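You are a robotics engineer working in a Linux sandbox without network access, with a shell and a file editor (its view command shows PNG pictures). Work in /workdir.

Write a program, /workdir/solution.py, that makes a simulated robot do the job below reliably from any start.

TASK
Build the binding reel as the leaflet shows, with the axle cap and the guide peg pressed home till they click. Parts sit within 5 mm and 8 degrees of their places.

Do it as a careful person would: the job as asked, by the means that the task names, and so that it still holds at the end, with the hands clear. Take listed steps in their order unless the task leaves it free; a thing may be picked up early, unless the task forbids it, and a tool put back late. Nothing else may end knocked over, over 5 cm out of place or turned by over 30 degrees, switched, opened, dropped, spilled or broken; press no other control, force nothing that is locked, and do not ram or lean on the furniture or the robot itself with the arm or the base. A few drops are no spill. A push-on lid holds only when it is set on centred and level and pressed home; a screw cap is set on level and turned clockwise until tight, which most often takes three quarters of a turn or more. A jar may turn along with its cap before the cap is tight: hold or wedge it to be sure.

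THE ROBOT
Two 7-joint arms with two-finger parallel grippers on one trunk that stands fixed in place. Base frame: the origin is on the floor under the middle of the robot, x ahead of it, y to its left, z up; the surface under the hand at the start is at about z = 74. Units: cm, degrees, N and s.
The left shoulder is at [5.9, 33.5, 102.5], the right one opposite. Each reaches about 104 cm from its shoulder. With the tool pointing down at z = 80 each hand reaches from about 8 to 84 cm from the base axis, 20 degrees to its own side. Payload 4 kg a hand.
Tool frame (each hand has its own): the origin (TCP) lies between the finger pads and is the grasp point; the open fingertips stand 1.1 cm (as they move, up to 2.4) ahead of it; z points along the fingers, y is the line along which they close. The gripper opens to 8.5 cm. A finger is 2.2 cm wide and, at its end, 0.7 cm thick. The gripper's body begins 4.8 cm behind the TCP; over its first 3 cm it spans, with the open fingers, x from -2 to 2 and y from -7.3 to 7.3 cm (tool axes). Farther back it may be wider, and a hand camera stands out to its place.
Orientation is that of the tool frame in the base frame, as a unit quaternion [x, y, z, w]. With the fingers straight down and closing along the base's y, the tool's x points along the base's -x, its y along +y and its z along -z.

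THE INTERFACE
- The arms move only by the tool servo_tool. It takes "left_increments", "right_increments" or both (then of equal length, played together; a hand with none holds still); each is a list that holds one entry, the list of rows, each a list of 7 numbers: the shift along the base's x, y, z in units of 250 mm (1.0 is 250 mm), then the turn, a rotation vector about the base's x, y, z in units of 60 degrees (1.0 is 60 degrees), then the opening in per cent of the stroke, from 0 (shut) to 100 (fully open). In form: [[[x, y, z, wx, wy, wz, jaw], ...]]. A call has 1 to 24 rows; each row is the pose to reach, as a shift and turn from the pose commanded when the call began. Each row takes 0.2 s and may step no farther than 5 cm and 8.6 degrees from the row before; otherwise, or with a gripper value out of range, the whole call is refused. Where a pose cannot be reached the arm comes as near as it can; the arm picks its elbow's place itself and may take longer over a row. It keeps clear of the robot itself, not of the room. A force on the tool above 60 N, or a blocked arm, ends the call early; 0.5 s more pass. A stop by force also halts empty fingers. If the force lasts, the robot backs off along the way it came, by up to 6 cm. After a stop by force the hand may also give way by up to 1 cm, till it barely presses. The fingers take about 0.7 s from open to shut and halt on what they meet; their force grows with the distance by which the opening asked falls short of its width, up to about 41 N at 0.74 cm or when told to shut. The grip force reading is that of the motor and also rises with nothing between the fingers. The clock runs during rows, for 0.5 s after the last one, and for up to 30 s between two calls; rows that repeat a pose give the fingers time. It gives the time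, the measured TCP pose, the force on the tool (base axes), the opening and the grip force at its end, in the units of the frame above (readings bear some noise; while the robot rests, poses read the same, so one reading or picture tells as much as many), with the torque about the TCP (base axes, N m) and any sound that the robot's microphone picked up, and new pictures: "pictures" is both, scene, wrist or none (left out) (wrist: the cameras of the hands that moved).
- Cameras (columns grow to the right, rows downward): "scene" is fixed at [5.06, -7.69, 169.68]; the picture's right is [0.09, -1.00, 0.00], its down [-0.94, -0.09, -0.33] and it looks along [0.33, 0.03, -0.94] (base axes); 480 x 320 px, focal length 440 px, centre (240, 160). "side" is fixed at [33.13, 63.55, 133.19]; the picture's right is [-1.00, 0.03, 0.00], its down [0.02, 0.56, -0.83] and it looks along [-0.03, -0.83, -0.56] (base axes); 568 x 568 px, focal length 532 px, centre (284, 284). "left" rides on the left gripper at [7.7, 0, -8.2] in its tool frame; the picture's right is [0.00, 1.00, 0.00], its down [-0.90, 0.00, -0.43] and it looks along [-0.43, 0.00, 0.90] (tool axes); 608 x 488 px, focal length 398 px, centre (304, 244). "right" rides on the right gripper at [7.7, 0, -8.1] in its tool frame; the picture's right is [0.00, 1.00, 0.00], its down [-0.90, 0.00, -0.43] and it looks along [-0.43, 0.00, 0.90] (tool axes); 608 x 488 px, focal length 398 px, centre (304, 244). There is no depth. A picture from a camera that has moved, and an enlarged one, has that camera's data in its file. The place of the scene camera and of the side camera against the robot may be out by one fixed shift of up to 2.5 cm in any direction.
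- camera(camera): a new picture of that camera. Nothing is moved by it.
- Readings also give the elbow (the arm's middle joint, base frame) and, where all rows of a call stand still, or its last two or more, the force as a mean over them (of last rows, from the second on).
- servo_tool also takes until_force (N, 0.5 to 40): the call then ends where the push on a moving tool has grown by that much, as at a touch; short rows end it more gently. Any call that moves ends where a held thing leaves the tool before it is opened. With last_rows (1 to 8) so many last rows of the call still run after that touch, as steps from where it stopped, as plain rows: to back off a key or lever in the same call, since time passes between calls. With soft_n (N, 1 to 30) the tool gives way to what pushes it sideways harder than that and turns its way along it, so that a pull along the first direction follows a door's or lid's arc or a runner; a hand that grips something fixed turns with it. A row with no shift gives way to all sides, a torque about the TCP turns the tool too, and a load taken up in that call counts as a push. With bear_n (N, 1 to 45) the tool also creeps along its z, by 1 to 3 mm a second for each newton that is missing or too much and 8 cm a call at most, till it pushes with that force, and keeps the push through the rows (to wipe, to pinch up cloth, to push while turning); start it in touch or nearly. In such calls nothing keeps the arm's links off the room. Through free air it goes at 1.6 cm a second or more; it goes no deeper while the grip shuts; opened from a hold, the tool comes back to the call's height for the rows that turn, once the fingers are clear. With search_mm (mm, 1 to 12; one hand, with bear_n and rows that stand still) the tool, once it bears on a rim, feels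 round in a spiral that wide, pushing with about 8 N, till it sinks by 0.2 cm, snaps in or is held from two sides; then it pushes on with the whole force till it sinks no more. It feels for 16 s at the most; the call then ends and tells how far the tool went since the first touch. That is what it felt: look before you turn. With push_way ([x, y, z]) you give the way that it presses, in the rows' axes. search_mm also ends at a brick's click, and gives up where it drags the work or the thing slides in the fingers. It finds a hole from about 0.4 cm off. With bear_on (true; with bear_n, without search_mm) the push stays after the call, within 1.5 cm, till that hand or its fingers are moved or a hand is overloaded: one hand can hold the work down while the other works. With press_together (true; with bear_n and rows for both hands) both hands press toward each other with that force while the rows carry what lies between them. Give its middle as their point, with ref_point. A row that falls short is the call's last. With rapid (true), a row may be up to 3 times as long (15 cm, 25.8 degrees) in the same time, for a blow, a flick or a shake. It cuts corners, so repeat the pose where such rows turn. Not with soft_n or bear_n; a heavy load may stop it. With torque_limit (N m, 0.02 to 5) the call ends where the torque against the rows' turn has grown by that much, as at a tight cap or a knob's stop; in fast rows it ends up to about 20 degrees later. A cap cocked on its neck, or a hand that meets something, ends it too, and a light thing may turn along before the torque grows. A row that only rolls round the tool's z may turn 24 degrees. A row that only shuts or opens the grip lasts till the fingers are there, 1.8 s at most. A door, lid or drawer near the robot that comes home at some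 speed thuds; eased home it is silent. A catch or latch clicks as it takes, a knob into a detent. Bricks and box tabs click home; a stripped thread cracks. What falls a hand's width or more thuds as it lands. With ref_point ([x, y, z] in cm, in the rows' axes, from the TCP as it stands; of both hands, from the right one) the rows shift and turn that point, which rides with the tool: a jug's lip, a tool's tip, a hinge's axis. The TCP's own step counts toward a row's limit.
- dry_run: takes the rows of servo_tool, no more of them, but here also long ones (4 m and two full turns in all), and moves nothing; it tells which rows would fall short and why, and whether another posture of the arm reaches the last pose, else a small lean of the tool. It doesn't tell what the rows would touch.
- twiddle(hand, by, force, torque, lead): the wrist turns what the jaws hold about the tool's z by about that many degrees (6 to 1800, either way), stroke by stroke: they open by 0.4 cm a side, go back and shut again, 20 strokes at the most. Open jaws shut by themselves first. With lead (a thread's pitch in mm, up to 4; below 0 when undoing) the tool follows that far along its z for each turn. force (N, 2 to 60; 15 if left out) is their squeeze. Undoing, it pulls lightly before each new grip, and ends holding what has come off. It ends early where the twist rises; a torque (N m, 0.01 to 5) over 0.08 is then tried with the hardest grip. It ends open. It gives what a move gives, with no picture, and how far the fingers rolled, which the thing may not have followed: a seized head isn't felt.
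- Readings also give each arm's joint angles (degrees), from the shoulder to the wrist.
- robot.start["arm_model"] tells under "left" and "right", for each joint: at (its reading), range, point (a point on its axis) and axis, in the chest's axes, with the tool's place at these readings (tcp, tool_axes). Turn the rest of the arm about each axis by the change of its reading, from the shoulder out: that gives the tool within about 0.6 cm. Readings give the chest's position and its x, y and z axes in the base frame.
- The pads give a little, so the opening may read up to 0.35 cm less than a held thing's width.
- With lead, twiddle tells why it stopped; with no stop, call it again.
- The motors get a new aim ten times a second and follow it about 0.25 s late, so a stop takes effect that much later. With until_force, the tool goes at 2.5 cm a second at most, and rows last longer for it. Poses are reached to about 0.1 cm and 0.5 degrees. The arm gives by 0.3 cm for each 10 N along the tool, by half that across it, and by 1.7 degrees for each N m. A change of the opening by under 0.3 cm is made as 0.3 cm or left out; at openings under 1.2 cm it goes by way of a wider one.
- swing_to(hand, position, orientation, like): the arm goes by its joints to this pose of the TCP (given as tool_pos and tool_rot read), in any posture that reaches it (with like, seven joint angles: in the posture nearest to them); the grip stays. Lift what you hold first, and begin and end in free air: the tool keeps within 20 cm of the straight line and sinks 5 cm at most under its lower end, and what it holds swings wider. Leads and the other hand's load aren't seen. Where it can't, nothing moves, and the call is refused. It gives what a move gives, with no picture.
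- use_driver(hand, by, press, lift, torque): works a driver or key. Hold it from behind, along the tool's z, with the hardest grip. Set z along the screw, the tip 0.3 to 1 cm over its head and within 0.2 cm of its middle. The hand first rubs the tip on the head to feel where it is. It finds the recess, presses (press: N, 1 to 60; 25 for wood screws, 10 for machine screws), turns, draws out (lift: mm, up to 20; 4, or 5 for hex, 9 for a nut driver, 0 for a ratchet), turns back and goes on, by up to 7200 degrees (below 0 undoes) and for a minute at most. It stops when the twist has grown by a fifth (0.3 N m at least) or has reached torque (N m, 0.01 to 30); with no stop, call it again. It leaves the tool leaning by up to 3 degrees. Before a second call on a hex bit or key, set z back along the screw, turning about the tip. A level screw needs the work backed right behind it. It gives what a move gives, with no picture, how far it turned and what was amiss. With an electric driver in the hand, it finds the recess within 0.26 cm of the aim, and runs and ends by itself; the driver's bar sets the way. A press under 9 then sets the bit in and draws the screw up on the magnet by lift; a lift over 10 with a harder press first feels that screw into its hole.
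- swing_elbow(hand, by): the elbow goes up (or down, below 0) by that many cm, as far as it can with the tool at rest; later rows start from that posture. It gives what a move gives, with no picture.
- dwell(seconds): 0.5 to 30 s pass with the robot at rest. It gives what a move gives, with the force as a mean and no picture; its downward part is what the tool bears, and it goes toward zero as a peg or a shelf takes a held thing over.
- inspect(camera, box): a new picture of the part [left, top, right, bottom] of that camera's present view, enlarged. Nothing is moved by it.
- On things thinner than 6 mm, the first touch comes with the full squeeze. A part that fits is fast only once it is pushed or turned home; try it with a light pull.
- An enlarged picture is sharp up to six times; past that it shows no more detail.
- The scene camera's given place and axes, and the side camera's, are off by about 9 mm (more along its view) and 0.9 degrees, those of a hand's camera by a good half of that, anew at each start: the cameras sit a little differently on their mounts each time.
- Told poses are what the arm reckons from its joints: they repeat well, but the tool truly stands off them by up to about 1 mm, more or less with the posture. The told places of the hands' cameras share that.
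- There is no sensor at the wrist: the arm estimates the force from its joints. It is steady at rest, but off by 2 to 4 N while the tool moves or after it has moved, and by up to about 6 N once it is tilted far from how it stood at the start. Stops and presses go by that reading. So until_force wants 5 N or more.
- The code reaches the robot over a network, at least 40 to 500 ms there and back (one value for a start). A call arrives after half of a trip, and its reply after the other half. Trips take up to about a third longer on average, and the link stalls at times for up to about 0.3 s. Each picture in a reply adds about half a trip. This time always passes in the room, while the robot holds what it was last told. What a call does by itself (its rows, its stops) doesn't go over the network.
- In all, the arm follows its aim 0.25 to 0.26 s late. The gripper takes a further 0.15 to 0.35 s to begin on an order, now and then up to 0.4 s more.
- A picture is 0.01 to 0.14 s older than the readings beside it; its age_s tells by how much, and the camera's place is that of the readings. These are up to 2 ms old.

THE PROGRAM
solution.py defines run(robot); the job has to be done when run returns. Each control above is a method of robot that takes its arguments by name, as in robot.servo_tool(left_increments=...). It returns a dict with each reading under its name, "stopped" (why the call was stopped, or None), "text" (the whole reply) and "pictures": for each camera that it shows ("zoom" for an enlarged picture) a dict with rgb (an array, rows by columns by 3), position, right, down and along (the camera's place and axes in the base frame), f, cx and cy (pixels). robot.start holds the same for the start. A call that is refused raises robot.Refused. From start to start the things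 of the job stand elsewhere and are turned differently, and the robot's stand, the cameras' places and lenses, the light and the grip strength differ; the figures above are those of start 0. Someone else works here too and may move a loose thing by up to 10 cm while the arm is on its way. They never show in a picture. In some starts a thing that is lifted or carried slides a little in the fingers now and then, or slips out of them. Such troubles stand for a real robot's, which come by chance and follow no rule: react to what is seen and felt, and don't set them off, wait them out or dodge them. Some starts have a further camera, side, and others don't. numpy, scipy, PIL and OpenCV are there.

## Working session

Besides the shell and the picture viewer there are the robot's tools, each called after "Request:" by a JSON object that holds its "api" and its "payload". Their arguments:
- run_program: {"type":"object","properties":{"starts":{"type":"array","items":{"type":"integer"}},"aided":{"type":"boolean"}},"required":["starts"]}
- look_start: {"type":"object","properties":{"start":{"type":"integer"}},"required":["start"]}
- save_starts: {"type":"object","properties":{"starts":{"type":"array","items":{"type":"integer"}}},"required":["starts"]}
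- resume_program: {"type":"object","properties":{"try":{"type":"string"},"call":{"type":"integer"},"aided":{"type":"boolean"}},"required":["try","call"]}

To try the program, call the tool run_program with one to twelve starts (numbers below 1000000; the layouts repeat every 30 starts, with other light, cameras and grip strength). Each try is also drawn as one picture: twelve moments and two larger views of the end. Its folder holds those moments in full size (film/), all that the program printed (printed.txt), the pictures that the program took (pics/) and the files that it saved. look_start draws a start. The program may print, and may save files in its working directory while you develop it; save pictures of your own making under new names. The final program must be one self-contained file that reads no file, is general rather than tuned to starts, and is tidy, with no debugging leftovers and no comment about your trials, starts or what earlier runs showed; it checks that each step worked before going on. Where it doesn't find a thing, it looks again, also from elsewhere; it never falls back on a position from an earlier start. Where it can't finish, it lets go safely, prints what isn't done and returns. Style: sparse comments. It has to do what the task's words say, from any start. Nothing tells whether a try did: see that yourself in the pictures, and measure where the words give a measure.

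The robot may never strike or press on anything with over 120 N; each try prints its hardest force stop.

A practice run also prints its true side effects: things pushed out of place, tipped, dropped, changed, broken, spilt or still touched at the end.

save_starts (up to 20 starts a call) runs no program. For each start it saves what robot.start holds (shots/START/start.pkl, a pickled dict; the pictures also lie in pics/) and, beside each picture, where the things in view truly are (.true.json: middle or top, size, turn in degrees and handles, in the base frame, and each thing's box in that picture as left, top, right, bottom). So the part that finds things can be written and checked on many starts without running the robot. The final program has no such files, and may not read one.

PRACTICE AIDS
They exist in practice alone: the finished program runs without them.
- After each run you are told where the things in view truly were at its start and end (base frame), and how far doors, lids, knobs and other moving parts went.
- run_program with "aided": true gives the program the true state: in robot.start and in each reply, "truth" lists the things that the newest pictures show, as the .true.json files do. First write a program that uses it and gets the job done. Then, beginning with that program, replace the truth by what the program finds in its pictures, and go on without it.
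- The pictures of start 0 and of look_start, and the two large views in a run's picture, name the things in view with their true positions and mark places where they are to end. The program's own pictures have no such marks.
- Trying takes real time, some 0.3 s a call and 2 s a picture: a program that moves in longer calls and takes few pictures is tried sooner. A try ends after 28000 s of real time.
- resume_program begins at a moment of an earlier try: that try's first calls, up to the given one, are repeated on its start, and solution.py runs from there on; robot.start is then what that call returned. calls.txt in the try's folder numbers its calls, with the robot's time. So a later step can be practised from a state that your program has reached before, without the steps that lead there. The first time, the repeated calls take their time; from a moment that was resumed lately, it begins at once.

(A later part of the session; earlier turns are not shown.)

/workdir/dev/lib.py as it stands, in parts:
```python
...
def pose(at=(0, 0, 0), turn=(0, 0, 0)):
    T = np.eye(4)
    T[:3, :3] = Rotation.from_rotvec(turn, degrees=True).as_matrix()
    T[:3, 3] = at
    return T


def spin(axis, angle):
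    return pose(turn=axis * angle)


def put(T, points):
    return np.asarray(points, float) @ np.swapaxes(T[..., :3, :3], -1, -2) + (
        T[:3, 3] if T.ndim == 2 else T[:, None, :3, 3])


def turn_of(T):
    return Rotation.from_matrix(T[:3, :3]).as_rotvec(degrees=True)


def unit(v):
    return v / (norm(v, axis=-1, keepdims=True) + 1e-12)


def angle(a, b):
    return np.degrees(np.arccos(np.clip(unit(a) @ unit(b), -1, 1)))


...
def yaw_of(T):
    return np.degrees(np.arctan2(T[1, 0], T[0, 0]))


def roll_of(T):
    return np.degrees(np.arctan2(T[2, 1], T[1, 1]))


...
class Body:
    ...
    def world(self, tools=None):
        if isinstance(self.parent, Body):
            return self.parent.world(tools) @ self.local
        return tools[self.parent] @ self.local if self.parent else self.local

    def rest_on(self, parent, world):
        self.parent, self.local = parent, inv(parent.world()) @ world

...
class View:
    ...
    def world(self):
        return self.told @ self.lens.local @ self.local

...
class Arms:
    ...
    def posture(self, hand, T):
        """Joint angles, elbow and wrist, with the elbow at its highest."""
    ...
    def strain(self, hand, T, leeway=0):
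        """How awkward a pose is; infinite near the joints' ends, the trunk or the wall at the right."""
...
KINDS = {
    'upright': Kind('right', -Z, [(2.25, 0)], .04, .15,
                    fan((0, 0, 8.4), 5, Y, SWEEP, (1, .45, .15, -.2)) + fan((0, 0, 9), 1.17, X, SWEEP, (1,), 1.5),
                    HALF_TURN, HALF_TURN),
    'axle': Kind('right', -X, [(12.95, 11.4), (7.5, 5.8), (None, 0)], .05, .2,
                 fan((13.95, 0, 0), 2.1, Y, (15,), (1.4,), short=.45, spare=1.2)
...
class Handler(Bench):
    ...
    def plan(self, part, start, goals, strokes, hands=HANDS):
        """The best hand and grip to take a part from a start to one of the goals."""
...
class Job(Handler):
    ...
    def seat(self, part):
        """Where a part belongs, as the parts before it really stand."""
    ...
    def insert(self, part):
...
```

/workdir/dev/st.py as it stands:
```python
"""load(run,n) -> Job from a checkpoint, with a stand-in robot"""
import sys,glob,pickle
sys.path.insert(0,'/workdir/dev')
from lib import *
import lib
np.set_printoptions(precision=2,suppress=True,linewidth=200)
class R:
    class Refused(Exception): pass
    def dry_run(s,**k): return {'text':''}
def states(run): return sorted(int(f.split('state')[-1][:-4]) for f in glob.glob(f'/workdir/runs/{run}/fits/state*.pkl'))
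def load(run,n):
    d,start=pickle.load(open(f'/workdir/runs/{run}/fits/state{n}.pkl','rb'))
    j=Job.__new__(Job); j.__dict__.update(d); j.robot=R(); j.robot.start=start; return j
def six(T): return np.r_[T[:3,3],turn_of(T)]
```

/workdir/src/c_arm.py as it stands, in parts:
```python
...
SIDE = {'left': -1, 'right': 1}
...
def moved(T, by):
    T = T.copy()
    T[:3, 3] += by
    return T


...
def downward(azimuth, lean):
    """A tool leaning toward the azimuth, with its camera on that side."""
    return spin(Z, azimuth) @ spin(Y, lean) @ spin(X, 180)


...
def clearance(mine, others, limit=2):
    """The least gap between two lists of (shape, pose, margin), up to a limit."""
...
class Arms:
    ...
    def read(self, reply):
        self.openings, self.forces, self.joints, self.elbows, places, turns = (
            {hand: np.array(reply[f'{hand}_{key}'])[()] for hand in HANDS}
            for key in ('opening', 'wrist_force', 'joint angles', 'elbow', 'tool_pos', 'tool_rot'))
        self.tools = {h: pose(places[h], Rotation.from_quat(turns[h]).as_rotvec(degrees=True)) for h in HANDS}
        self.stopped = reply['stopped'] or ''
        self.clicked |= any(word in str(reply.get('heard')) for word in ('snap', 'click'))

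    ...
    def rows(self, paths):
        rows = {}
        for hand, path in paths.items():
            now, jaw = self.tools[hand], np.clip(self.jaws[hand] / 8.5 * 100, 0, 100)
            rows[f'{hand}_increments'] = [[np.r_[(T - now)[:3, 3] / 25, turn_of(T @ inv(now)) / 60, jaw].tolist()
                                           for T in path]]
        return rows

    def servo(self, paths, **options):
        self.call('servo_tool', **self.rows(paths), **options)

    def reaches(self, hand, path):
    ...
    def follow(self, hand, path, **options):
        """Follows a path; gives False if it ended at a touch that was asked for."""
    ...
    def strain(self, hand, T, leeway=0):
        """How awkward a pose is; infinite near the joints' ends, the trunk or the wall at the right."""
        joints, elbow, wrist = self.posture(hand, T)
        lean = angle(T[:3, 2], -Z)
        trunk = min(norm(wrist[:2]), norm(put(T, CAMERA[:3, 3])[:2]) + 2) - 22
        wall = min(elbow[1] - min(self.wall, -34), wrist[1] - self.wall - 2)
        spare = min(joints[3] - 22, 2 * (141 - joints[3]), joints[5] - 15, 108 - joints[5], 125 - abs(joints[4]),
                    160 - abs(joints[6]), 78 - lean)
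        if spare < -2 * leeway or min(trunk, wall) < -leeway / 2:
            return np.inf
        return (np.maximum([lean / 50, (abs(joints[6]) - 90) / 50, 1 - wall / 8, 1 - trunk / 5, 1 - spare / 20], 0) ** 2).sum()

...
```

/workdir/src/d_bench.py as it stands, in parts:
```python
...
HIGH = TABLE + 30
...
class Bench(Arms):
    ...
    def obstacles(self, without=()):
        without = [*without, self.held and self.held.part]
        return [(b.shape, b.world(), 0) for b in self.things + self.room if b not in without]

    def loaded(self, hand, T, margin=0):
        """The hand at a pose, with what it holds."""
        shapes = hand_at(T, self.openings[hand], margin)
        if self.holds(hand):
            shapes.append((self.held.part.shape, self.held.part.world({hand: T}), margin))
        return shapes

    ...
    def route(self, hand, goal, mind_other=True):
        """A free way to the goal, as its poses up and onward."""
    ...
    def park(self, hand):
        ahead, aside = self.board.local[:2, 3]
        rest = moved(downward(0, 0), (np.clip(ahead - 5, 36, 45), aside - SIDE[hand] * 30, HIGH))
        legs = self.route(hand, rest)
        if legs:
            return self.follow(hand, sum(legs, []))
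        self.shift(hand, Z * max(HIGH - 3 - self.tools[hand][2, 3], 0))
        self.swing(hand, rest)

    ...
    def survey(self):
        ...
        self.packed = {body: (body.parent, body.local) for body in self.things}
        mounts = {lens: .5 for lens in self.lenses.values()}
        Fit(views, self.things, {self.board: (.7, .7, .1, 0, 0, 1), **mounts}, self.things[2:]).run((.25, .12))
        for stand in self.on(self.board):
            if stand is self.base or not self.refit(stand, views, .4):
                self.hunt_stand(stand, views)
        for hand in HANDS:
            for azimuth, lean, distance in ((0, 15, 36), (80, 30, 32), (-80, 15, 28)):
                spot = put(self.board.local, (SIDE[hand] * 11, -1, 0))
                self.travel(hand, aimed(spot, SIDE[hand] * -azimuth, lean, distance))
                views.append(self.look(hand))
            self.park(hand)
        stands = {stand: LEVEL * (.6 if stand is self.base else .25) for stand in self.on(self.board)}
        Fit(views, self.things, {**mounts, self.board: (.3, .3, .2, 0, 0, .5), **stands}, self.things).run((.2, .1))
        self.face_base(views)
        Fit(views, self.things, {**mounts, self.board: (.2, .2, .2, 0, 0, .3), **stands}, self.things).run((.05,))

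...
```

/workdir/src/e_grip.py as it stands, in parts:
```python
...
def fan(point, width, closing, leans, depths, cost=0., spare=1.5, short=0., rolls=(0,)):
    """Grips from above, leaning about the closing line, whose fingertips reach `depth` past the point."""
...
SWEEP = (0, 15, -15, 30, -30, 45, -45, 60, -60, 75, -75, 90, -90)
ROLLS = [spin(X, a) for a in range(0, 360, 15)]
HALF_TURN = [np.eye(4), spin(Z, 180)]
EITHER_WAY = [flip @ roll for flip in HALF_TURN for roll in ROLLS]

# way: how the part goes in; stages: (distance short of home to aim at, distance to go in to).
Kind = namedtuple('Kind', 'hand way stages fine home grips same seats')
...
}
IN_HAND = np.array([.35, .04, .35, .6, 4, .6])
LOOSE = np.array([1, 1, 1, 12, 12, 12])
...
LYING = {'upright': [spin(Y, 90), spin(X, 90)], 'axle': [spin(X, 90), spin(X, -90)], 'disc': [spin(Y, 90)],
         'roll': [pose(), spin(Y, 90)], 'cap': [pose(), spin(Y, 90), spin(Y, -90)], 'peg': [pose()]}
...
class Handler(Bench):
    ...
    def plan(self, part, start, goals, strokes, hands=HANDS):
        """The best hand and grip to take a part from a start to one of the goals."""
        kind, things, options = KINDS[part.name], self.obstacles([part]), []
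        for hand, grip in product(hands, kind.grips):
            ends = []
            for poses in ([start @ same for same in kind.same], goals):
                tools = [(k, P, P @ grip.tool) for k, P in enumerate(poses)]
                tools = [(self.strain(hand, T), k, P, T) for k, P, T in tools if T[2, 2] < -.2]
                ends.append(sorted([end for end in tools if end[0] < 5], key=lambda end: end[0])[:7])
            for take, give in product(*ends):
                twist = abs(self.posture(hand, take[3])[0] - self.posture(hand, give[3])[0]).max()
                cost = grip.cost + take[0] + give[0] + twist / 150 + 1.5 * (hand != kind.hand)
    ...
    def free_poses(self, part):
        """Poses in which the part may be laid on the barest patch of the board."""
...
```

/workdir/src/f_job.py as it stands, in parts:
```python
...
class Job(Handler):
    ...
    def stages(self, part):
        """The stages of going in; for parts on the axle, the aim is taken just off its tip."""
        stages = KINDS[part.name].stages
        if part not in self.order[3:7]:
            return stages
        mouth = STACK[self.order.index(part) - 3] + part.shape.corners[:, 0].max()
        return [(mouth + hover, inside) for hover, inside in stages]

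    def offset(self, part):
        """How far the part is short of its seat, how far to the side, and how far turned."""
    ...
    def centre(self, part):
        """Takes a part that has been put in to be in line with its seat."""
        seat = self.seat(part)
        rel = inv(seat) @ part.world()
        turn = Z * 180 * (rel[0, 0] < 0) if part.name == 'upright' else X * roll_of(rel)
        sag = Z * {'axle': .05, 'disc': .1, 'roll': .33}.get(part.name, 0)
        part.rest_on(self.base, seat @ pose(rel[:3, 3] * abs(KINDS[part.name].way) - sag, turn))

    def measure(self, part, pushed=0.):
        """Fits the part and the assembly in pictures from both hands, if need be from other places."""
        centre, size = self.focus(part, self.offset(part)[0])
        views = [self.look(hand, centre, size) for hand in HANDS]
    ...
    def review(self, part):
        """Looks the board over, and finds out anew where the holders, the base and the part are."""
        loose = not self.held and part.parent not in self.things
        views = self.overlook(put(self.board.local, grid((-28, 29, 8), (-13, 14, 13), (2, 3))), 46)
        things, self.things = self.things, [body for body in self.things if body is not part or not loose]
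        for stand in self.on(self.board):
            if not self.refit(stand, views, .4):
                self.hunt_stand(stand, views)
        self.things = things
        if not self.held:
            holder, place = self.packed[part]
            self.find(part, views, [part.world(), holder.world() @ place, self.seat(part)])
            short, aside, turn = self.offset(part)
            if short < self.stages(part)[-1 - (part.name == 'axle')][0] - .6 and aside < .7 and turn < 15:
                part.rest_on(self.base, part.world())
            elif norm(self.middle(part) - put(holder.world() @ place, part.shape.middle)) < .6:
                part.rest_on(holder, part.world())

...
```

View /tmp/m.png

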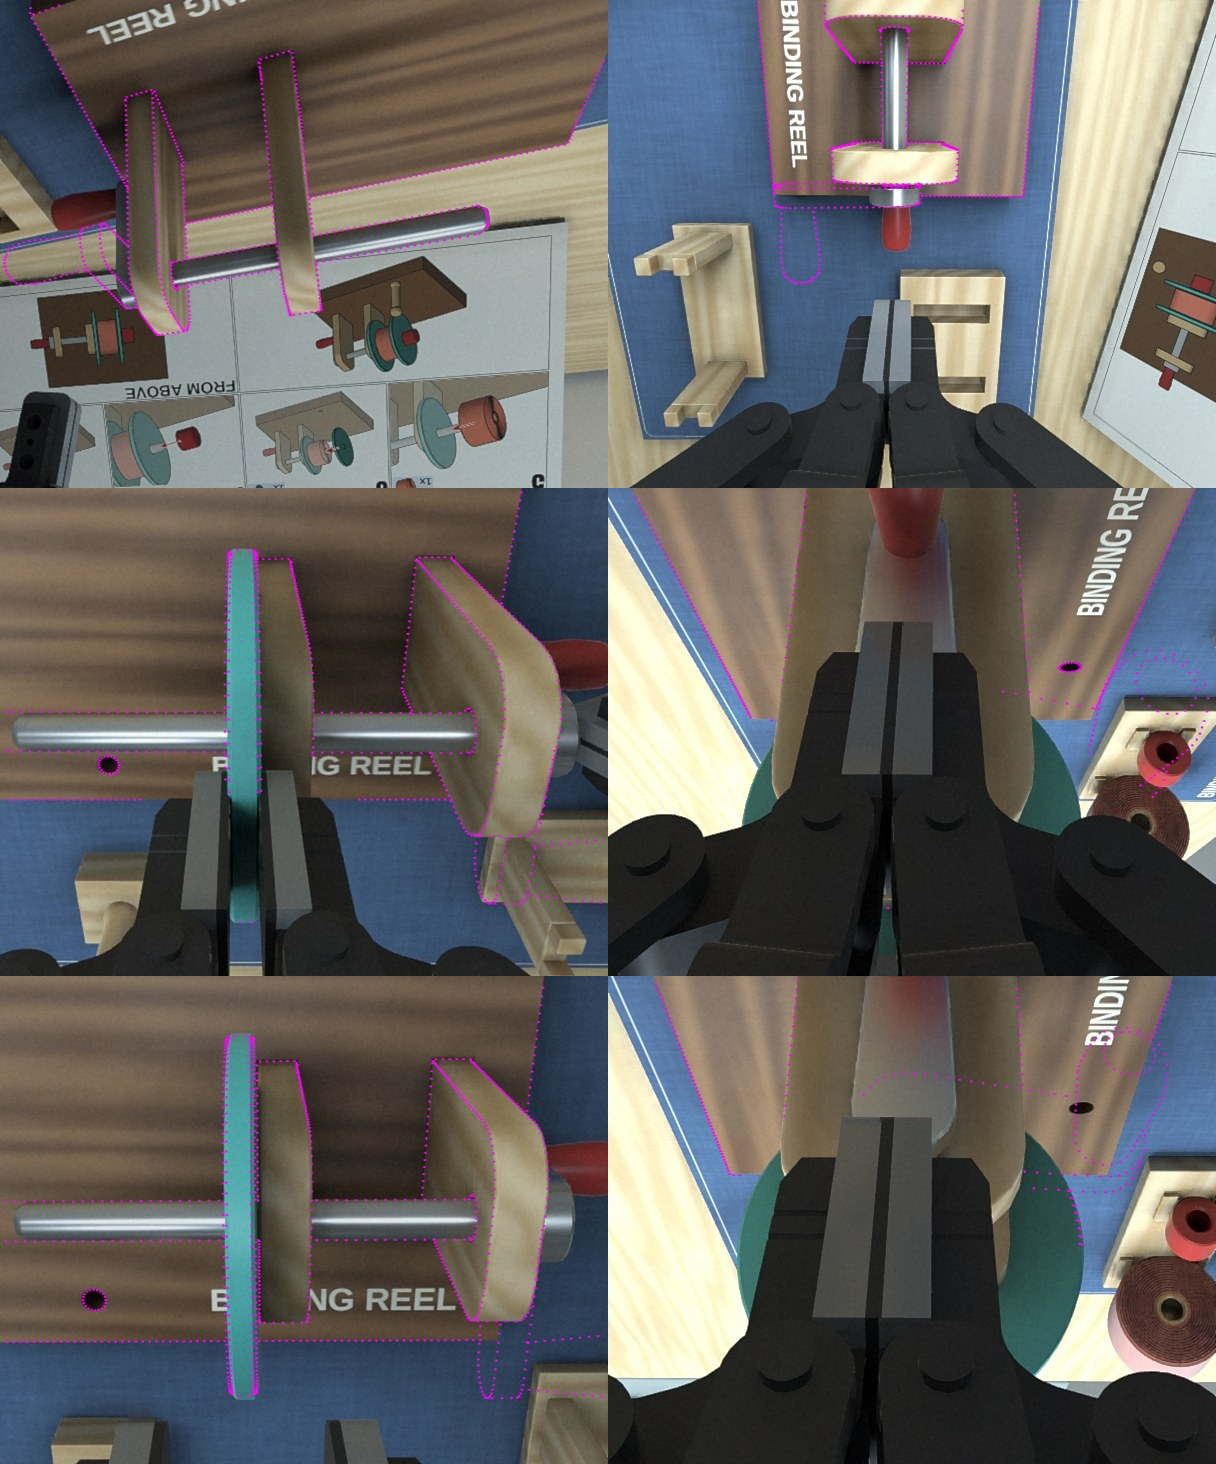

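```bash
cd /workdir; grep -n -e "!!" -e "mount" -e INJECT -e found -e "plan " runs/025_start13/trace.txt | sed 's/  */ /g; s/ cpu.*//' | cut -c1-200 | sed -n '14,60p'
```

```text
335: 281 373.0 plan roll P[-24. -7.4 3.5] lean180 cam0 . (0 2.83 7.45) -> plan(left c0.0 w5.5)
348: 296 396.6 INJECT drop roll P[-8.9 3.9 9.4] lean178 cam-0
349: 298 399.2 !! Trouble the roll slipped from the fingers
400: 321 435.9 found roll [46.95 3.43 80.31] x [ 0. -1. 0.03] z [-0.3 -0.03 -0.95] | truth [([46.8, 3.5, 80.2], 176.0, 92)]
401: 321 435.9 mount roll
403: 321 435.9 plan roll P[-8.8 3.9 5.4] lean18 cam0 . (0 2.83 7.45) -> plan(left c0.0 w5.5)
449: 357 492.0 mount disc
451: 357 492.0 plan disc P[-23.1 8.6 4.9] lean180 cam-0 . (0 1.22 4.24) -> plan(left c0.0 w0.6)
492: 396 544.0 mount cap
494: 396 544.0 plan cap P[-16. -7.4 2. ] lean180 cam0 . (0 0.78 3.35) -> plan(left c0.5 w2.4)
507: 411 570.4 INJECT drop cap P[-14. -4.7 4.7] lean180 cam0
508: 413 573.2 !! Trouble the cap slipped from the fingers
559: 438 615.7 found cap [51.5 4.78 76.09] x [-0.72 0.02 0.7 ] z [-0.12 0.98 -0.15] | truth [([51.4, 4.9, 76.0], -9.0, 90)]
560: 438 615.7 mount cap
562: 438 615.7 plan cap P[-10.2 8.5 1.2] lean81 cam-92 . (0 0.78 3.35) -> None
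563: 438 615.7 plan cap P[ 4. -12. 1.2] lean180 cam-0 . (0 0.78 3.35) -> plan(left c0.0 w2.4)
564: 438 615.7 plan cap P[ 4. -12. 1.2] lean180 cam45 . (0 0.78 3.35) -> plan(right c0.0 w2.4)
565: 438 615.7 plan cap P[ 4. -12. 1.2] lean180 cam90 . (0 0.78 3.35) -> plan(left c0.0 w2.4)
566: 438 615.7 plan cap P[ 4. -12. 1.2] lean180 cam135 . (0 0.78 3.35) -> plan(left c0.0 w2.4)
567: 438 615.7 plan cap P[ 4. -12. 1.2] lean180 cam180 . (0 0.78 3.35) -> plan(left c0.0 w2.4)
568: 438 615.7 plan cap P[ 4. -12. 1.2] lean180 cam-135 . (0 0.78 3.35) -> plan(left c0.0 w2.4)
569: 438 615.7 plan cap P[ 4. -12. 1.2] lean180 cam-90 . (0 0.78 3.35) -> plan(left c0.0 w2.4)
570: 438 615.7 plan cap P[ 4. -12. 1.2] lean180 cam-45 . (0 0.78 3.35) -> plan(left c0.0 w2.4)
571: 438 615.7 plan cap P[ 4. -12. 1.] lean90 cam-0 . (0 0.78 3.35) -> plan(left c0.0 w2.4)
572: 438 615.7 plan cap P[ 4. -12. 1.] lean90 cam45 . (0 0.78 3.35) -> plan(left c0.0 w2.4)
573: 438 615.7 plan cap P[ 4. -12. 1.] lean90 cam90 . (0 0.78 3.35) -> plan(left c0.0 w2.4)
574: 438 615.7 plan cap P[ 4. -12. 1.] lean90 cam135 . (0 0.78 3.35) -> plan(left c0.0 w2.4)
575: 438 615.7 plan cap P[ 4. -12. 1.] lean90 cam180 . (0 0.78 3.35) -> plan(left c0.0 w2.4)
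576: 438 615.7 plan cap P[ 4. -12. 1.] lean90 cam-135 . (0 0.78 3.35) -> plan(left c0.0 w2.4)
577: 438 615.7 plan cap P[ 4. -12. 1.] lean90 cam-90 . (0 0.78 3.35) -> plan(left c0.0 w2.4)
578: 438 615.7 plan cap P[ 4. -12. 1.] lean90 cam-45 . (0 0.78 3.35) -> plan(left c0.0 w2.4)
579: 438 615.7 plan cap P[-10.2 8.5 1.2] lean81 cam-92 . () -> None
580: 438 615.7 plan cap P[-10.2 8.5 1.2] lean81 cam-92 . () -> None
581: 438 615.7 !! Trouble there is no grip on the cap
631: 459 667.8 found cap [51.33 4.93 76.09] x [0.15 0.99 0. ] z [-0.09 0.02 -1. ] | truth [([51.4, 4.9, 76.0], -9.0, 90)]
632: 459 667.8 mount cap
634: 459 667.8 plan cap P[-10.3 8.3 1.2] lean5 cam171 . (0 0.78 3.35) -> None
635: 459 667.8 plan cap P[ 4. -12. 1.2] lean180 cam-0 . (0 0.78 3.35) -> plan(left c0.0 w2.4)
636: 459 667.8 plan cap P[ 4. -12. 1.2] lean180 cam45 . (0 0.78 3.35) -> plan(right c0.0 w2.4)
637: 459 667.8 plan cap P[ 4. -12. 1.2] lean180 cam90 . (0 0.78 3.35) -> plan(left c0.0 w2.4)
638: 459 667.8 plan cap P[ 4. -12. 1.2] lean180 cam135 . (0 0.78 3.35) -> plan(left c0.0 w2.4)
639: 459 667.8 plan cap P[ 4. -12. 1.2] lean180 cam180 . (0 0.78 3.35) -> plan(left c0.0 w2.4)
640: 459 667.8 plan cap P[ 4. -12. 1.2] lean180 cam-135 . (0 0.78 3.35) -> plan(left c0.0 w2.4)
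641: 459 667.8 plan cap P[ 4. -12. 1.2] lean180 cam-90 . (0 0.78 3.35) -> plan(left c0.0 w2.4)
642: 459 667.8 plan cap P[ 4. -12. 1.2] lean180 cam-45 . (0 0.78 3.35) -> plan(left c0.0 w2.4)
643: 459 667.8 plan cap P[ 4. -12. 1.] lean90 cam-0 . (0 0.78 3.35) -> plan(left c0.5 w2.4)
644: 459 667.8 plan cap P[ 4. -12. 1.] lean90 cam45 . (0 0.78 3.35) -> plan(left c0.0 w2.4)
```

```bash
cd /workdir; grep -n -e "!!" -e "mount" -e INJECT -e found -e "take" -e set_down runs/025_start13/trace.txt | sed 's/  */ /g; s/ cpu.*//' | cut -c1-200 | sed -n '28,60p'; sed -n '955,975p' runs/025_start13/trace.txt | sed 's/  */ /g' | cut -c1-220
```

```text
581: 438 615.7 !! Trouble there is no grip on the cap
631: 459 667.8 found cap [51.33 4.93 76.09] x [0.15 0.99 0. ] z [-0.09 0.02 -1. ] | truth [([51.4, 4.9, 76.0], -9.0, 90)]
632: 459 667.8 mount cap
653: 459 667.8 !! Trouble there is no grip on the cap
703: 479 717.5 found cap [51.48 4.85 76.44] x [-0.15 -0.99 0.01] z [-0.09 0.01 -1. ] | truth [([51.4, 4.9, 76.0], -9.0, 90)]
704: 479 717.5 mount cap
707: 479 717.5 take cap plan(left c0.5 w2.4)
791: 565 817.9 mount peg
794: 565 817.9 take peg plan(left c0.0 w1.8)
806: 577 835.4 INJECT drop peg P[-4. -7.7 6.8] lean89 cam32
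807: 579 838.1 !! Trouble the peg slipped from the fingers
858: 602 875.9 found peg [38.66 -1.69 77.09] x [-0.84 0.05 -0.54] z [ 0.13 -0.95 -0.29] | truth [([38.7, -1.6, 77.0], -87.0, 57)]
859: 602 875.9 mount peg
862: 602 875.9 take peg plan(left c1.0 w1.8)
898: 643 924.9 !! Trouble the left hand has no free way
952: 668 964.7 found peg [38.71 -1.72 77.09] x [-0.84 0.07 -0.54] z [-0.52 -0.36 0.77] | truth [([38.6, -1.6, 77.0], -88.0, 58)]
953: 668 964.7 mount peg
956: 668 964.7 take peg plan(left c1.0 w1.8)
993: 709 1014.4 !! Trouble the left hand has no free way
1021: 720 1029.8 mount peg
1035: 731 1041.5 !! Trouble the left hand has no free way
1089: 755 1077.9 found peg [38.68 -1.81 77.05] x [-0.85 0.07 -0.52] z [ 0.25 -0.81 -0.52] | truth [([38.6, -1.6, 76.9], -88.0, 58)]
1090: 755 1077.9 mount peg
1093: 755 1077.9 take peg plan(left c1.0 w1.8)
1143: 808 1126.7 !! Trouble the left hand has no free way
1171: 819 1142.0 mount peg
1183: 829 1152.9 !! Trouble the left hand has no free way
1237: 854 1192.8 found peg [38.58 -1.86 77.05] x [-0.85 0.09 -0.53] z [-0.53 -0.07 0.84] | truth [([38.5, -1.7, 76.9], -90.0, 59)]
1238: 854 1192.8 mount peg
1241: 854 1192.8 take peg plan(left c1.0 w1.8)
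1277: 895 1241.1 !! Trouble the left hand has no free way
1313: 905 1252.1 mount peg
1323: 911 1259.2 !! Trouble the left hand has no free way
 668 964.7 plan peg P[-3.9 -7.4 0.2] lean141 cam-95 . (0 0.82 3.45) -> plan(left c1.0 w1.8) cpu0.8
 668 964.7 take peg plan(left c1.0 w1.8)
 669 969.4 park right
 672 974.7 park -> True cpu0.1
 673 974.7 dry: left hand would fall short: row 9, 10, 11 (row 9: joint 6, 7 at its end (1 is at the shoulder); short by 0.3 cm and 31.0 degrees; another po
 674 974.7 dry: left hand would fall short: row 9, 10, 11 (row 9: joint 6, 7 at its end (1 is at the shoulder); short by 0.3 cm and 28.0 degrees; another po
 675 974.7 dry: left hand would fall short: row 9, 10, 11 (row 9: joint 6, 7 at its end (1 is at the shoulder); short by 0.3 cm and 28.0 degrees; another po
 676 974.7 dry: left hand would fall short: row 9, 10, 11, 12 (row 9: joint 6, 7 at its end (1 is at the shoulder); short by 0.2 cm and 41.0 degrees; anothe
 677 974.7 dry: left hand would fall short: row 10, 11, 12 (row 10: joint 6, 7 at its end (1 is at the shoulder); short by 0.3 cm and 28.0 degrees; another 
 678 974.7 dry: left hand would fall short: row 9, 10, 11 (row 9: joint 6, 7 at its end (1 is at the shoulder); short by 0.3 cm and 42.0 degrees; another po
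 679 974.7 dry: left hand would fall short: row 9, 10, 11, 12 (row 9: joint 6, 7 at its end (1 is at the shoulder); short by 0.3 cm and 43.0 degrees; anothe
 680 974.7 dry: left hand would fall short: row 8, 9, 10 (row 8: joint 6, 7 at its end (1 is at the shoulder); short by 0.2 cm and 31.0 degrees; another pos
 681 974.7 dry: left hand would fall short: row 9, 10 (row 9: joint 6, 7 at its end (1 is at the shoulder); short by 0.3 cm and 27.0 degrees; another postur
 682 974.7 dry: left hand would fall short: row 8, 9, 10 (row 8: joint 6, 7 at its end (1 is at the shoulder); short by 0.3 cm and 49.0 degrees; another pos
 683 974.7 dry: left hand would fall short: row 9, 10, 11, 12 (row 9: joint 6, 7 at its end (1 is at the shoulder); short by 0.4 cm and 47.0 degrees; anothe
 683 974.7 park left
 686 982.9 park -> True cpu0.0
 690 992.2 travel left P[-2. -2.5 14.7] lean8 cam-90 j [ 25 46 -48 83 40 74 101] elbow y 27 23s cpu2.0
 691 992.2 fit#358 peg:0.89/18 | 
 691 992.2 fit#359 peg:0.89/18 | 
 691 992.2 refit spot . -> True cpu0.1
```

```bash
cd /workdir; sed -n '976,1000p' runs/025_start13/trace.txt | sed 's/  */ /g' | cut -c1-200; grep -h "dry:" runs/02[45]*/trace.txt | grep -o "joint [0-9, ]* at its end\|(row [0-9]*: [a-z ]*" | sed 's/(row [0-9]*: //' | sort | uniq -c; grep -c "dry:" runs/02[45]*/trace.txt; cat > /tmp/e.py <<'E'
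import sys; sys.path.insert(0,'dev')
from st import *
j=load('025_start13',668)
part=j.order[7]; kind=KINDS['peg']
seats=[j.seat(part)@t for t in kind.seats]
j.setbacks=0
p=j.plan(part,part.world(),seats,(0,.82,3.45))
A=part.world()@kind.same[p.before]@p.grip.tool; B=seats[p.after]@p.grip.tool
print(j.posture('left',A)[0],j.posture('left',B)[0],j.strain('left',A),j.strain('left',B),angle(B[:3,2],-Z))
print(j.joints)
E
python3 /tmp/e.py
```

```text
 691 992.2 fit#360 peg:0.88/18 | 
 693 996.7 servo {'until_force': 9} l [-4.24 -7.11 5.99] F[-0. 0. 2.]
 694 997.7 settle 1 ['[1 3 6]/0.3']
 695 999.0 jaw left 0.50 -> 1.76
 695 999.0 insert peg
 695 999.0 watch peg
 698 1006.0 carry P[-3.6 -0.7 4.6] lean90 cam0
 699 1006.0 dry: left hand would fall short: row 9, 10, 11, 12 (row 9: joint 7 at its end (1 is at the shoulder); short by 0.1 cm and 48.0 degrees; another p
 700 1006.0 dry: left hand would fall short: row 8, 9, 10, 11 (row 8: joint 7 at its end (1 is at the shoulder); short by 0.3 cm and 57.0 degrees; another po
 701 1006.0 dry: left hand would fall short: row 9, 10, 11, 12 (row 9: joint 7 at its end (1 is at the shoulder); short by 0.1 cm and 46.0 degrees; another p
 702 1006.0 dry: left hand would fall short: row 8, 9, 10, 11, 12 (row 8: joint 6, 7 at its end (1 is at the shoulder); short by 0.2 cm and 60.0 degrees; ano
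 702 1006.0 park right
 705 1014.4 park -> True cpu0.1
 706 1014.4 dry: left hand would fall short: row 9, 10, 11, 12 (row 9: joint 7 at its end (1 is at the shoulder); short by 0.1 cm and 48.0 degrees; another p
 707 1014.4 dry: left hand would fall short: row 8, 9, 10, 11 (row 8: joint 7 at its end (1 is at the shoulder); short by 0.3 cm and 57.0 degrees; another po
 708 1014.4 dry: left hand would fall short: row 9, 10, 11, 12 (row 9: joint 7 at its end (1 is at the shoulder); short by 0.1 cm and 46.0 degrees; another p
 709 1014.4 dry: left hand would fall short: row 8, 9, 10, 11, 12 (row 8: joint 6, 7 at its end (1 is at the shoulder); short by 0.2 cm and 60.0 degrees; ano
 709 1014.4 !! Trouble the left hand has no free way
 709 1014.4 travel left P[-5.5 -0.7 12.1] lean60 cam-180 j [ 25 52 -44 90 46 62 96] elbow y 25 8s cpu3.1
 709 1014.4 free_hands
 711 1018.5 fit#361 peg:0.99/15 | grip[ 0.11 -0.01 -0.12 -0.12 -0.26 0.23]
 711 1018.5 fit#362 peg:0.99/15 | grip[ 0.11 -0.01 -0.12 -0.12 -0.27 0.23]
 711 1018.5 fit#363 peg:0.99/16 | 
 711 1018.5 grip_is_good -> True cpu0.2
 711 1018.5 park right
    935 joint 
    105 the arm would meet the other arm
    161 the arm would meet the robot
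runs/024_start0/trace.txt:3
runs/024_start16/trace.txt:148
runs/024_start2/trace.txt:48
runs/024_start3/trace.txt:1
runs/024_start5/trace.txt:59
runs/024_start6/trace.txt:0
runs/024_start7/trace.txt:50
runs/024_start8/trace.txt:0
runs/025_start10/trace.txt:11
runs/025_start11/trace.txt:173
runs/025_start13/trace.txt:149
runs/025_start14/trace.txt:162
runs/025_start15/trace.txt:48
runs/025_start5/trace.txt:59
runs/025_start6/trace.txt:157
runs/025_start9/trace.txt:133
[ 49.69  44.05   0.    89.73   8.91  50.4  124.62] [ 10.97  49.38   0.   121.27 -95.58  58.64 -10.76] 0.504190227040207 1.450000000003839 60.00000000006619
{'left': array([ -3.4,  43.5, -11.9,  91.3, -35.7,  71.2, -46.8]), 'right': array([  42.6,   12.1,   20.1,  117.7,  -31.3,   43.5, -101.8])}
```

```bash
cd /workdir; cat > /tmp/p.py <<'E'
import re
def sub(f,a,b,n=1):
    s=open(f).read(); assert s.count(a)>=1,(f,a); assert n==0 or s.count(a)==n,(f,a,s.count(a)); open(f,'w').write(s.replace(a,b))
E
cat > /tmp/q.py <<'E'
exec(open('/tmp/p.py').read())
A,B,G,J=('src/c_arm.py','src/d_bench.py','src/e_grip.py','src/f_job.py')
sub(A,'''            now, jaw = self.tools[hand], np.clip(self.jaws[hand] / 8.5 * 100, 0, 100)
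            rows[f'{hand}_increments'] = [[np.r_[(T - now)[:3, 3] / 25, turn_of(T @ inv(now)) / 60, jaw].tolist()
                                           for T in path]]
''','''            now, jaw = self.tools[hand], np.clip(self.jaws[hand] / 8.5 * 100, 0, 100)
            turns = [np.zeros(3)]
            for T in path:
                turn = turn_of(T @ inv(now))
                turns.append(min(turn, turn - 360 * unit(turn), key=lambda way: norm(way - turns[-1])))
            rows[f'{hand}_increments'] = [[np.r_[(T - now)[:3, 3] / 25, turn / 60, jaw].tolist()
                                           for T, turn in zip(path, turns[1:])]]
''')
sub(A,'''        spare = min(joints[3] - 22, 2 * (141 - joints[3]), joints[5] - 15, 108 - joints[5], 125 - abs(joints[4]),
                    160 - abs(joints[6]), 78 - lean)''','''        spare = min(1.5 * (joints[1] - 12), joints[3] - 22, 2 * (141 - joints[3]), joints[5] - 15, 108 - joints[5],
                    125 - abs(joints[4]), 160 - abs(joints[6]), 78 - lean)''')
sub(B,'''        ahead, aside = self.board.local[:2, 3]
        rest = moved(downward(0, 0), (np.clip(ahead - 5, 36, 45), aside - SIDE[hand] * 30, HIGH))
        legs = self.route(hand, rest)
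        if legs:
            return self.follow(hand, sum(legs, []))
''','''        rest = moved(downward(0, 0), (47, self.board.local[1, 3] - SIDE[hand] * 30, HIGH))
        rest = max(rest, moved(rest, -Z * 4), key=lambda T: min(clearance(self.loaded(hand, T), self.obstacles(), 3), 2 + T[2, 2] * 0))
        askew = abs(self.joints[hand] - self.posture(hand, self.tools[hand])[0])[:3].max() > 70
        legs = not askew and self.route(hand, rest)
        if legs:
            return self.follow(hand, sum(legs, []))
''')
E
python3 - <<'E'
import sys; sys.path.insert(0,'/workdir/dev')
from st import *
import json,glob
j=load('025_start9',460)
for x in (42,45,48,51,54):
    print(x,[int(j.posture('left',moved(downward(0,0),(x,33,z)))[0][1]) for z in (96,98,100,102,104)])
for s in range(30):
    T={}
    for f in glob.glob(f'/workdir/shots/{s}/pics/*.true.json'):
        d=json.load(open(f)); d=d if isinstance(d,list) else d.get('things',d)
        for x in d: T[x['name']]=x
    b=T.get('blue project board'); l=T.get('binding reel leaflet')
    print(s,b and (b['centre'],b['yaw']),l and (np.array(l['centre'])-b['centre']).round(),l and l['yaw'], end=' | ' if s%2==0 else '\n')
print(l)
E
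```

```text
42 [12, 10, 9, 8, 7]
45 [16, 14, 13, 12, 11]
48 [19, 18, 17, 16, 15]
51 [23, 22, 21, 20, 19]
54 [26, 25, 24, 24, 23]
0 ([37.2, -5.5, 74.4], -93.0) [31. 10. 13.] -87.0 | 1 ([45.4, 10.7, 74.4], -91.0) [ 32. -14.  13.] -91.0
2 ([46.1, 1.6, 74.4], -89.0) None None | 3 ([42.4, -1.6, 74.4], -92.0) [29. 12. 13.] -90.0
4 ([47.1, 0.5, 74.4], -92.0) [31. 10. 13.] -85.0 | 5 ([52.1, -1.7, 74.4], -92.0) [30. -2. 13.] -89.0
6 ([53.1, -14.2, 74.4], -90.0) [30.  6. 13.] -97.0 | 7 ([56.6, -5.5, 74.4], -87.0) None None
8 ([41.9, -1.9, 74.4], -93.0) [31. -8. 13.] -92.0 | 9 ([53.1, 8.4, 74.4], -89.0) None None
10 ([41.5, 13.1, 74.4], -90.0) [ 29. -11.  13.] -85.0 | 11 ([40.8, 2.9, 74.4], -90.0) [30.  3. 13.] -96.0
12 ([52.2, 0.0, 74.4], -91.0) [31.  1. 13.] -83.0 | 13 ([43.1, -5.3, 74.4], -90.0) [31.  2. 13.] -101.0
14 ([48.3, 1.9, 74.4], -89.0) [ 31. -12.  13.] -88.0 | 15 ([41.8, -1.3, 74.4], -88.0) [33.  7. 13.] -103.0
16 ([47.1, -7.7, 74.4], -90.0) [31. -1. 13.] -102.0 | 17 ([41.2, 6.2, 74.4], -92.0) [31. -5. 13.] -97.0
18 ([51.5, 7.8, 74.4], -88.0) [30.  2. 13.] -95.0 | 19 ([41.9, 10.2, 74.4], -92.0) [32. -4. 13.] -96.0
20 ([52.6, 1.8, 74.4], -92.0) [31. -4. 13.] -91.0 | 21 ([56.7, 6.1, 74.4], -91.0) None None
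22 ([55.7, -4.7, 74.4], -89.0) [32.  2. 13.] -78.0 | 23 ([41.7, 0.4, 74.4], -88.0) [31.  8. 13.] -80.0
24 ([46.4, -2.9, 74.4], -92.0) [33.  1. 13.] -103.0 | 25 ([51.8, -0.2, 74.4], -87.0) [31. -4. 13.] -91.0
26 ([57.7, -4.2, 74.4], -92.0) [30. -9. 13.] -96.0 | 27 ([43.0, -9.4, 74.4], -89.0) [29.  3. 13.] -89.0
28 ([56.4, -9.6, 74.4], -91.0) None None | 29 ([47.5, -3.6, 74.4], -89.0) [28. 11. 13.] -89.0
{'name': 'binding reel leaflet', 'centre': [76.0, 7.8, 87.3], 'size': [42.0, 19.3, 26.5], 'yaw': -89.0, 'tilt': 0, 'foot_top_z': [74.0, 100.5], 'box': [26, 317, 408, 488]}
```

```bash
cd /workdir; cat > /tmp/q.py <<'E'
exec(open('/tmp/p.py').read())
A,B,G,J=('src/c_arm.py','src/d_bench.py','src/e_grip.py','src/f_job.py')
sub(A,'''            now, jaw = self.tools[hand], np.clip(self.jaws[hand] / 8.5 * 100, 0, 100)
            rows[f'{hand}_increments'] = [[np.r_[(T - now)[:3, 3] / 25, turn_of(T @ inv(now)) / 60, jaw].tolist()
                                           for T in path]]
''','''            now, jaw = self.tools[hand], np.clip(self.jaws[hand] / 8.5 * 100, 0, 100)
            turns = [np.zeros(3)]
            for T in path:
                turn = turn_of(T @ inv(now))
                turns.append(min(turn, turn - 360 * unit(turn), key=lambda way: norm(way - turns[-1])))
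            rows[f'{hand}_increments'] = [[np.r_[(T - now)[:3, 3] / 25, turn / 60, jaw].tolist()
                                           for T, turn in zip(path, turns[1:])]]
''')
sub(A,'''        spare = min(joints[3] - 22, 2 * (141 - joints[3]), joints[5] - 15, 108 - joints[5], 125 - abs(joints[4]),
                    160 - abs(joints[6]), 78 - lean)''','''        spare = min(2 * (joints[1] - 11), joints[3] - 22, 2 * (141 - joints[3]), joints[5] - 15, 108 - joints[5],
                    125 - abs(joints[4]), 160 - abs(joints[6]), 78 - lean)''')
sub(B,'''        ahead, aside = self.board.local[:2, 3]
        rest = moved(downward(0, 0), (np.clip(ahead - 5, 36, 45), aside - SIDE[hand] * 30, HIGH))
        legs = self.route(hand, rest)
''','''        rest = moved(downward(0, 0), (50, self.board.local[1, 3] - SIDE[hand] * 30, HIGH))
        askew = abs(self.joints[hand] - self.posture(hand, self.tools[hand])[0])[:3].max() > 75
        legs = not askew and self.route(hand, rest)
''')
sub(B,'''                spot = put(self.board.local, (SIDE[hand] * 11, -1, 0))
''','''                spot = np.maximum(put(self.board.local, (SIDE[hand] * 11, -1, 0)), (45, -99, 0))
''')
sub(J,'''        turn = Z * 180 * (rel[0, 0] < 0) if part.name == 'upright' else X * roll_of(rel)
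        sag = Z * {'axle': .05, 'disc': .1, 'roll': .33}.get(part.name, 0)
        part.rest_on(self.base, seat @ pose(rel[:3, 3] * abs(KINDS[part.name].way) - sag, turn))
''','''        turn = Z * 180 * (rel[0, 0] < 0) if part.name == 'upright' else X * roll_of(rel)
        if part.name == 'axle' and abs(roll_of(rel)) > 25:
            turn = turn * 0  # the crank swings down
        sag = Z * {'axle': .05, 'disc': .1, 'roll': .15}.get(part.name, 0)
        short = max(self.offset(part)[0], -.15)
        part.rest_on(self.base, seat @ pose(-short * KINDS[part.name].way - sag, turn))
''')
sub(J,"aside < .7 and turn < 15:","aside < .7 and turn < 25:")
E
python3 /tmp/q.py; python3 dev/build.py; bash dev/mockall.sh 2>&1 | tail -30
```

```text
     30 axle plan(right c0.0 w2.1)
      1 base plan(left c0.0 w4.2)
      1 base plan(right c0.0 w4.2)
     30 cap plan(left c0.5 w2.4)
     60 disc plan(left c0.0 w0.6)
     30 peg plan(left c0.0 w1.8)
     30 roll plan(left c0.0 w5.5)
     60 upright plan(right c0.0 w5.0)
/tmp/mock0.txt:8 /tmp/mock1.txt:8 /tmp/mock2.txt:8 /tmp/mock3.txt:8 /tmp/mock4.txt:8 /tmp/mock5.txt:8 /tmp/mock6.txt:8 /tmp/mock7.txt:8 /tmp/mock8.txt:8 /tmp/mock9.txt:8 
```

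```bash
cd /workdir; cat > /tmp/q.py <<'E'
exec(open('/tmp/p.py').read())
A,B,G,J=('src/c_arm.py','src/d_bench.py','src/e_grip.py','src/f_job.py')
s=open(G).read()
a=s.index("# way: how the part"); b=s.index("IN_HAND =")
s=s[:a]+'''# The usual grips come first; the dearer ones serve for parts that have fallen.
GRIPS = {
    'upright': (fan((0, 0, 8.4), 5, Y, SWEEP, (1, .45, .15, -.2)) + fan((0, 0, 9), 1.17, X, SWEEP, (1,), 1.5)
                + fan((0, 0, 5.5), 5, Y, SLANTS, (.45, .15, -.2), 2) + fan((0, 0, 2), 5, Y, (90, -90), (.45,), 4)
                + fan((0, 0, 5.5), 1.17, X, SLANTS, (0,), 3)),
    'axle': (fan((13.95, 0, 0), 2.1, Y, (15,), (1.4,), short=.45, spare=1.2)
             + [grip for x, cost in ((11.3, 3), (8.8, 4), (5, 6), (2, 6)) for grip in
                fan((x, 0, 0), 1, Y, (0,), (.7, .35), cost, short=14.2 - x, spare=1.2, rolls=range(0, 360, 15))]),
    'disc': (fan((0, 0, 3.9), .64, X, (0,), (.8, .4)) + fan((-.02, 0, -3.1), 8.05, Y, (-75,), (0,), 3, spare=.45)
             + fan((-.21, 0, -3.2), 8.05, Y, (-60,), (0,), 3, spare=.45)),
    'roll': fan((0, 0, 0), 5.5, Y, SWEEP, (1.2, .7), spare=2) + fan((0, 0, 2), 3.2, X, (0,), (.6,), 4),
    'cap': (fan((-.3, 0, 0), 2.36, Y, SWEEP[1:], (.7, .5, .3)) + fan((0, 0, 0), 2, X, (0,), (.7,), 4, spare=1)
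            + [grip for x in (-.8, .8) for grip in fan((x, 0, 0), 2.36, Y, (0, 15, -15), (.7, .5), 4, spare=1)]),
    'peg': fan((-6.4, 0, 0), 1.8, Y, SWEEP[::2], (1.3, .6, .2)) + fan((-3.8, 0, 0), 1.3, Y, SWEEP[::2], (.5, .2), 3),
    'base': fan((4.75, 0, 2.4), 4.22, X, (0,), (.4,), spare=.55),
}

# way: how the part goes in; stages: (distance short of home to aim at, distance to go in to).
Kind = namedtuple('Kind', 'hand way stages fine home same seats')
KINDS = {
    'upright': Kind('right', -Z, [(2.25, 0)], .04, .15, HALF_TURN, HALF_TURN),
    'axle': Kind('right', -X, [(12.95, 11.4), (7.5, 5.8), (None, 0)], .05, .2,
                 [spin(X, a) for a in (0, 8, -8, 16, -16)], ROLLS),
    'disc': Kind('left', X, [(.35, 0)], .05, .4, EITHER_WAY, ROLLS),
    'roll': Kind('left', X, [(.35, 0)], .1, .4, EITHER_WAY, ROLLS),
    'cap': Kind('left', X, [(.3, 1)], .04, .2, ROLLS, ROLLS),
    'peg': Kind('left', X, [(1.65, .6)], .04, .2, ROLLS, ROLLS),
    'base': Kind('right', -Z, [], 0, 0, [np.eye(4)], [np.eye(4)]),
}
'''+s[b:]
s=s.replace("ROLLS = [spin(X, a) for a in range(0, 360, 15)]","SLANTS = (60, -60, 90, -90)\nROLLS = [spin(X, a) for a in range(0, 360, 15)]")
s=s.replace("product(hands, kind.grips)","product(hands, GRIPS[part.name])")
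open(G,'w').write(s)
E
python3 /tmp/q.py; python3 dev/build.py; cat > dev/cover.py <<'E'
"""cover.py run index count: share of random lying poses with a grip"""
import sys,time; sys.path.insert(0,'/workdir/dev')
from st import *
run,k,count=sys.argv[1],int(sys.argv[2]),int(sys.argv[3])
for n in states(run):
    j=load(run,n)
    if len(j.done)==k and not j.held: break
j.setbacks=0; part=j.order[k]; kind=KINDS[part.name]; rng=np.random.default_rng(k)
hover=j.stages(part)[0][0]; seats,strokes=[j.seat(part)@t for t in kind.seats],(0,hover/2,hover+1.8)
a=(inv(j.board.local)@part.world())[:3,3]; b=(inv(j.board.local)@j.seat(part))[:3,3]
t=time.time(); free=j.free_poses(part); good=[T for T in free if j.plan(part,T,seats,strokes)]
print(part.name,'free',len(free),'good',len(good),'%.0fs'%(time.time()-t))
things=j.obstacles([part,j.board,j.room[0]]); res=[]; t=time.time()
while len(res)<count:
    li=rng.integers(len(LYING[part.name])); T=spin(Z,rng.uniform(0,360))@LYING[part.name][li]@pose(-part.shape.middle); T=moved(T,-Z*put(T,part.shape.corners)[:,2].min())
    spot=a+(b-a)*rng.random()+rng.normal(size=3)*4; spot[2]=0
    P=j.board.local@moved(T,spot); L=inv(j.base.world())@P
    c=put(L,part.shape.middle)
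    if abs(c[0])<9 and abs(c[1])<6.5: P=moved(P,Z*2.61)
    g=lambda P: clearance([(part.shape,P,0)],things,1)
    if g(P)<0: continue
    if rng.random()<.4:
        d=put(spin(Z,rng.uniform(0,360)),X)*.2
        for _ in range(25):
            if g(moved(P,d))<0: break
            P=moved(P,d)
        c=put(inv(j.base.world())@P,part.shape.middle)
        if c[2]>2.6+.3 and put(P,part.shape.corners)[:,2].min()>j.board.local[2,3]+1 and not(abs(c[0])<10 and abs(c[1])<7.5): continue
    p=j.plan(part,P,seats,strokes); r='direct'
    if not p: p=j.plan(part,P,good,()); r='regrip'
    if not p: p=j.plan(part,P,free,()); r='regrip2'
    if not p: r='none'; print('  none',li,put(inv(j.board.local)@P,part.shape.middle).round(1),'yaw %.0f gap %.2f'%(yaw_of(inv(j.board.local)@P),g(P)))
    res.append((int(li),r,p and p.hand[0]))
from collections import Counter
print(sorted(Counter(res).items(),key=str),'%.1fs each'%((time.time()-t)/count))
E
export OMP_NUM_THREADS=1 OPENBLAS_NUM_THREADS=1; (for k in 1 3 4; do timeout 500 python3 dev/cover.py 025_start10 $k 30; done > /tmp/a.txt 2>&1 & for k in 2 6 7; do timeout 500 python3 dev/cover.py 025_start10 $k 30; done > /tmp/b.txt 2>&1; wait); cat /tmp/a.txt /tmp/b.txt
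```

```text
upright free 16 good 5 2s
  none 1 [6.  5.3 5.1] yaw -145 gap 0.01
  none 1 [12.9  9.4  2.5] yaw -13 gap 0.13
  none 0 [19.4  1.8  0.6] yaw -172 gap 0.01
  none 1 [6.5 5.3 5.1] yaw -34 gap 0.01
  none 1 [5.1 5.6 5.1] yaw -171 gap 0.01
  none 1 [5.8 7.8 5.1] yaw -125 gap 0.01
[((0, 'direct', 'l'), 1), ((0, 'direct', 'r'), 3), ((0, 'none', None), 1), ((0, 'regrip', 'r'), 1), ((1, 'direct', 'l'), 3), ((1, 'direct', 'r'), 7), ((1, 'none', None), 5), ((1, 'regrip', 'r'), 9)] 0.2s each
disc free 8 good 8 2s
  none 0 [-2.3  4.4  2.9] yaw -61 gap 0.01
  none 0 [-2.5  4.6  2.9] yaw 42 gap 0.01
  none 0 [-2.1  3.6  2.9] yaw -73 gap 0.01
  none 0 [-2.5  5.   2.9] yaw -10 gap 0.01
[((0, 'direct', 'l'), 19), ((0, 'none', None), 4), ((0, 'regrip', 'l'), 6), ((0, 'regrip', 'r'), 1)] 0.3s each
roll free 16 good 16 10s
[((0, 'direct', 'l'), 14), ((0, 'regrip', 'l'), 2), ((1, 'direct', 'l'), 13), ((1, 'direct', 'r'), 1)] 0.7s each
axle free 16 good 16 20s
[((0, 'direct', 'r'), 11), ((1, 'direct', 'r'), 19)] 1.4s each
cap free 16 good 16 11s
  none 0 [-11.    2.5   1.2] yaw -41 gap 0.54
  none 0 [-1.8  5.6  3.8] yaw 162 gap 0.01
  none 0 [-5.8 -5.3  1.2] yaw -133 gap 0.74
  none 2 [1.2 3.7 3.6] yaw 72 gap 0.01
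  none 2 [-17.2  -3.8   1. ] yaw -110 gap 0.07
  none 0 [-0.  10.1  3.8] yaw 62 gap 0.01
  none 2 [-8.7 -5.6  1. ] yaw -67 gap 1.00
  none 2 [-10.2  -0.3   1. ] yaw 22 gap 0.01
  none 2 [-14.8   5.    1. ] yaw 161 gap 1.00
  none 2 [-10.3   2.    1. ] yaw 125 gap 0.16
[((0, 'direct', 'l'), 8), ((0, 'none', None), 4), ((0, 'regrip', 'l'), 1), ((1, 'direct', 'l'), 5), ((2, 'none', None), 6), ((2, 'regrip', 'l'), 6)] 1.7s each
peg free 8 good 8 4s
  none 0 [-7.8 -6.   0.9] yaw -116 gap 0.04
  none 0 [-2.4 -5.2  0.9] yaw -26 gap 0.50
  none 0 [ 0.2 -3.8  0.9] yaw 168 gap 0.02
  none 0 [-10.1  -2.1   0.9] yaw 122 gap 0.00
  none 0 [-0.5 -4.7  0.9] yaw -21 gap 0.19
  none 0 [-1.1  2.4  3.5] yaw 168 gap 0.01
[((0, 'direct', 'l'), 12), ((0, 'direct', 'r'), 7), ((0, 'none', None), 6), ((0, 'regrip', 'l'), 4), ((0, 'regrip', 'r'), 1)] 0.9s each
```

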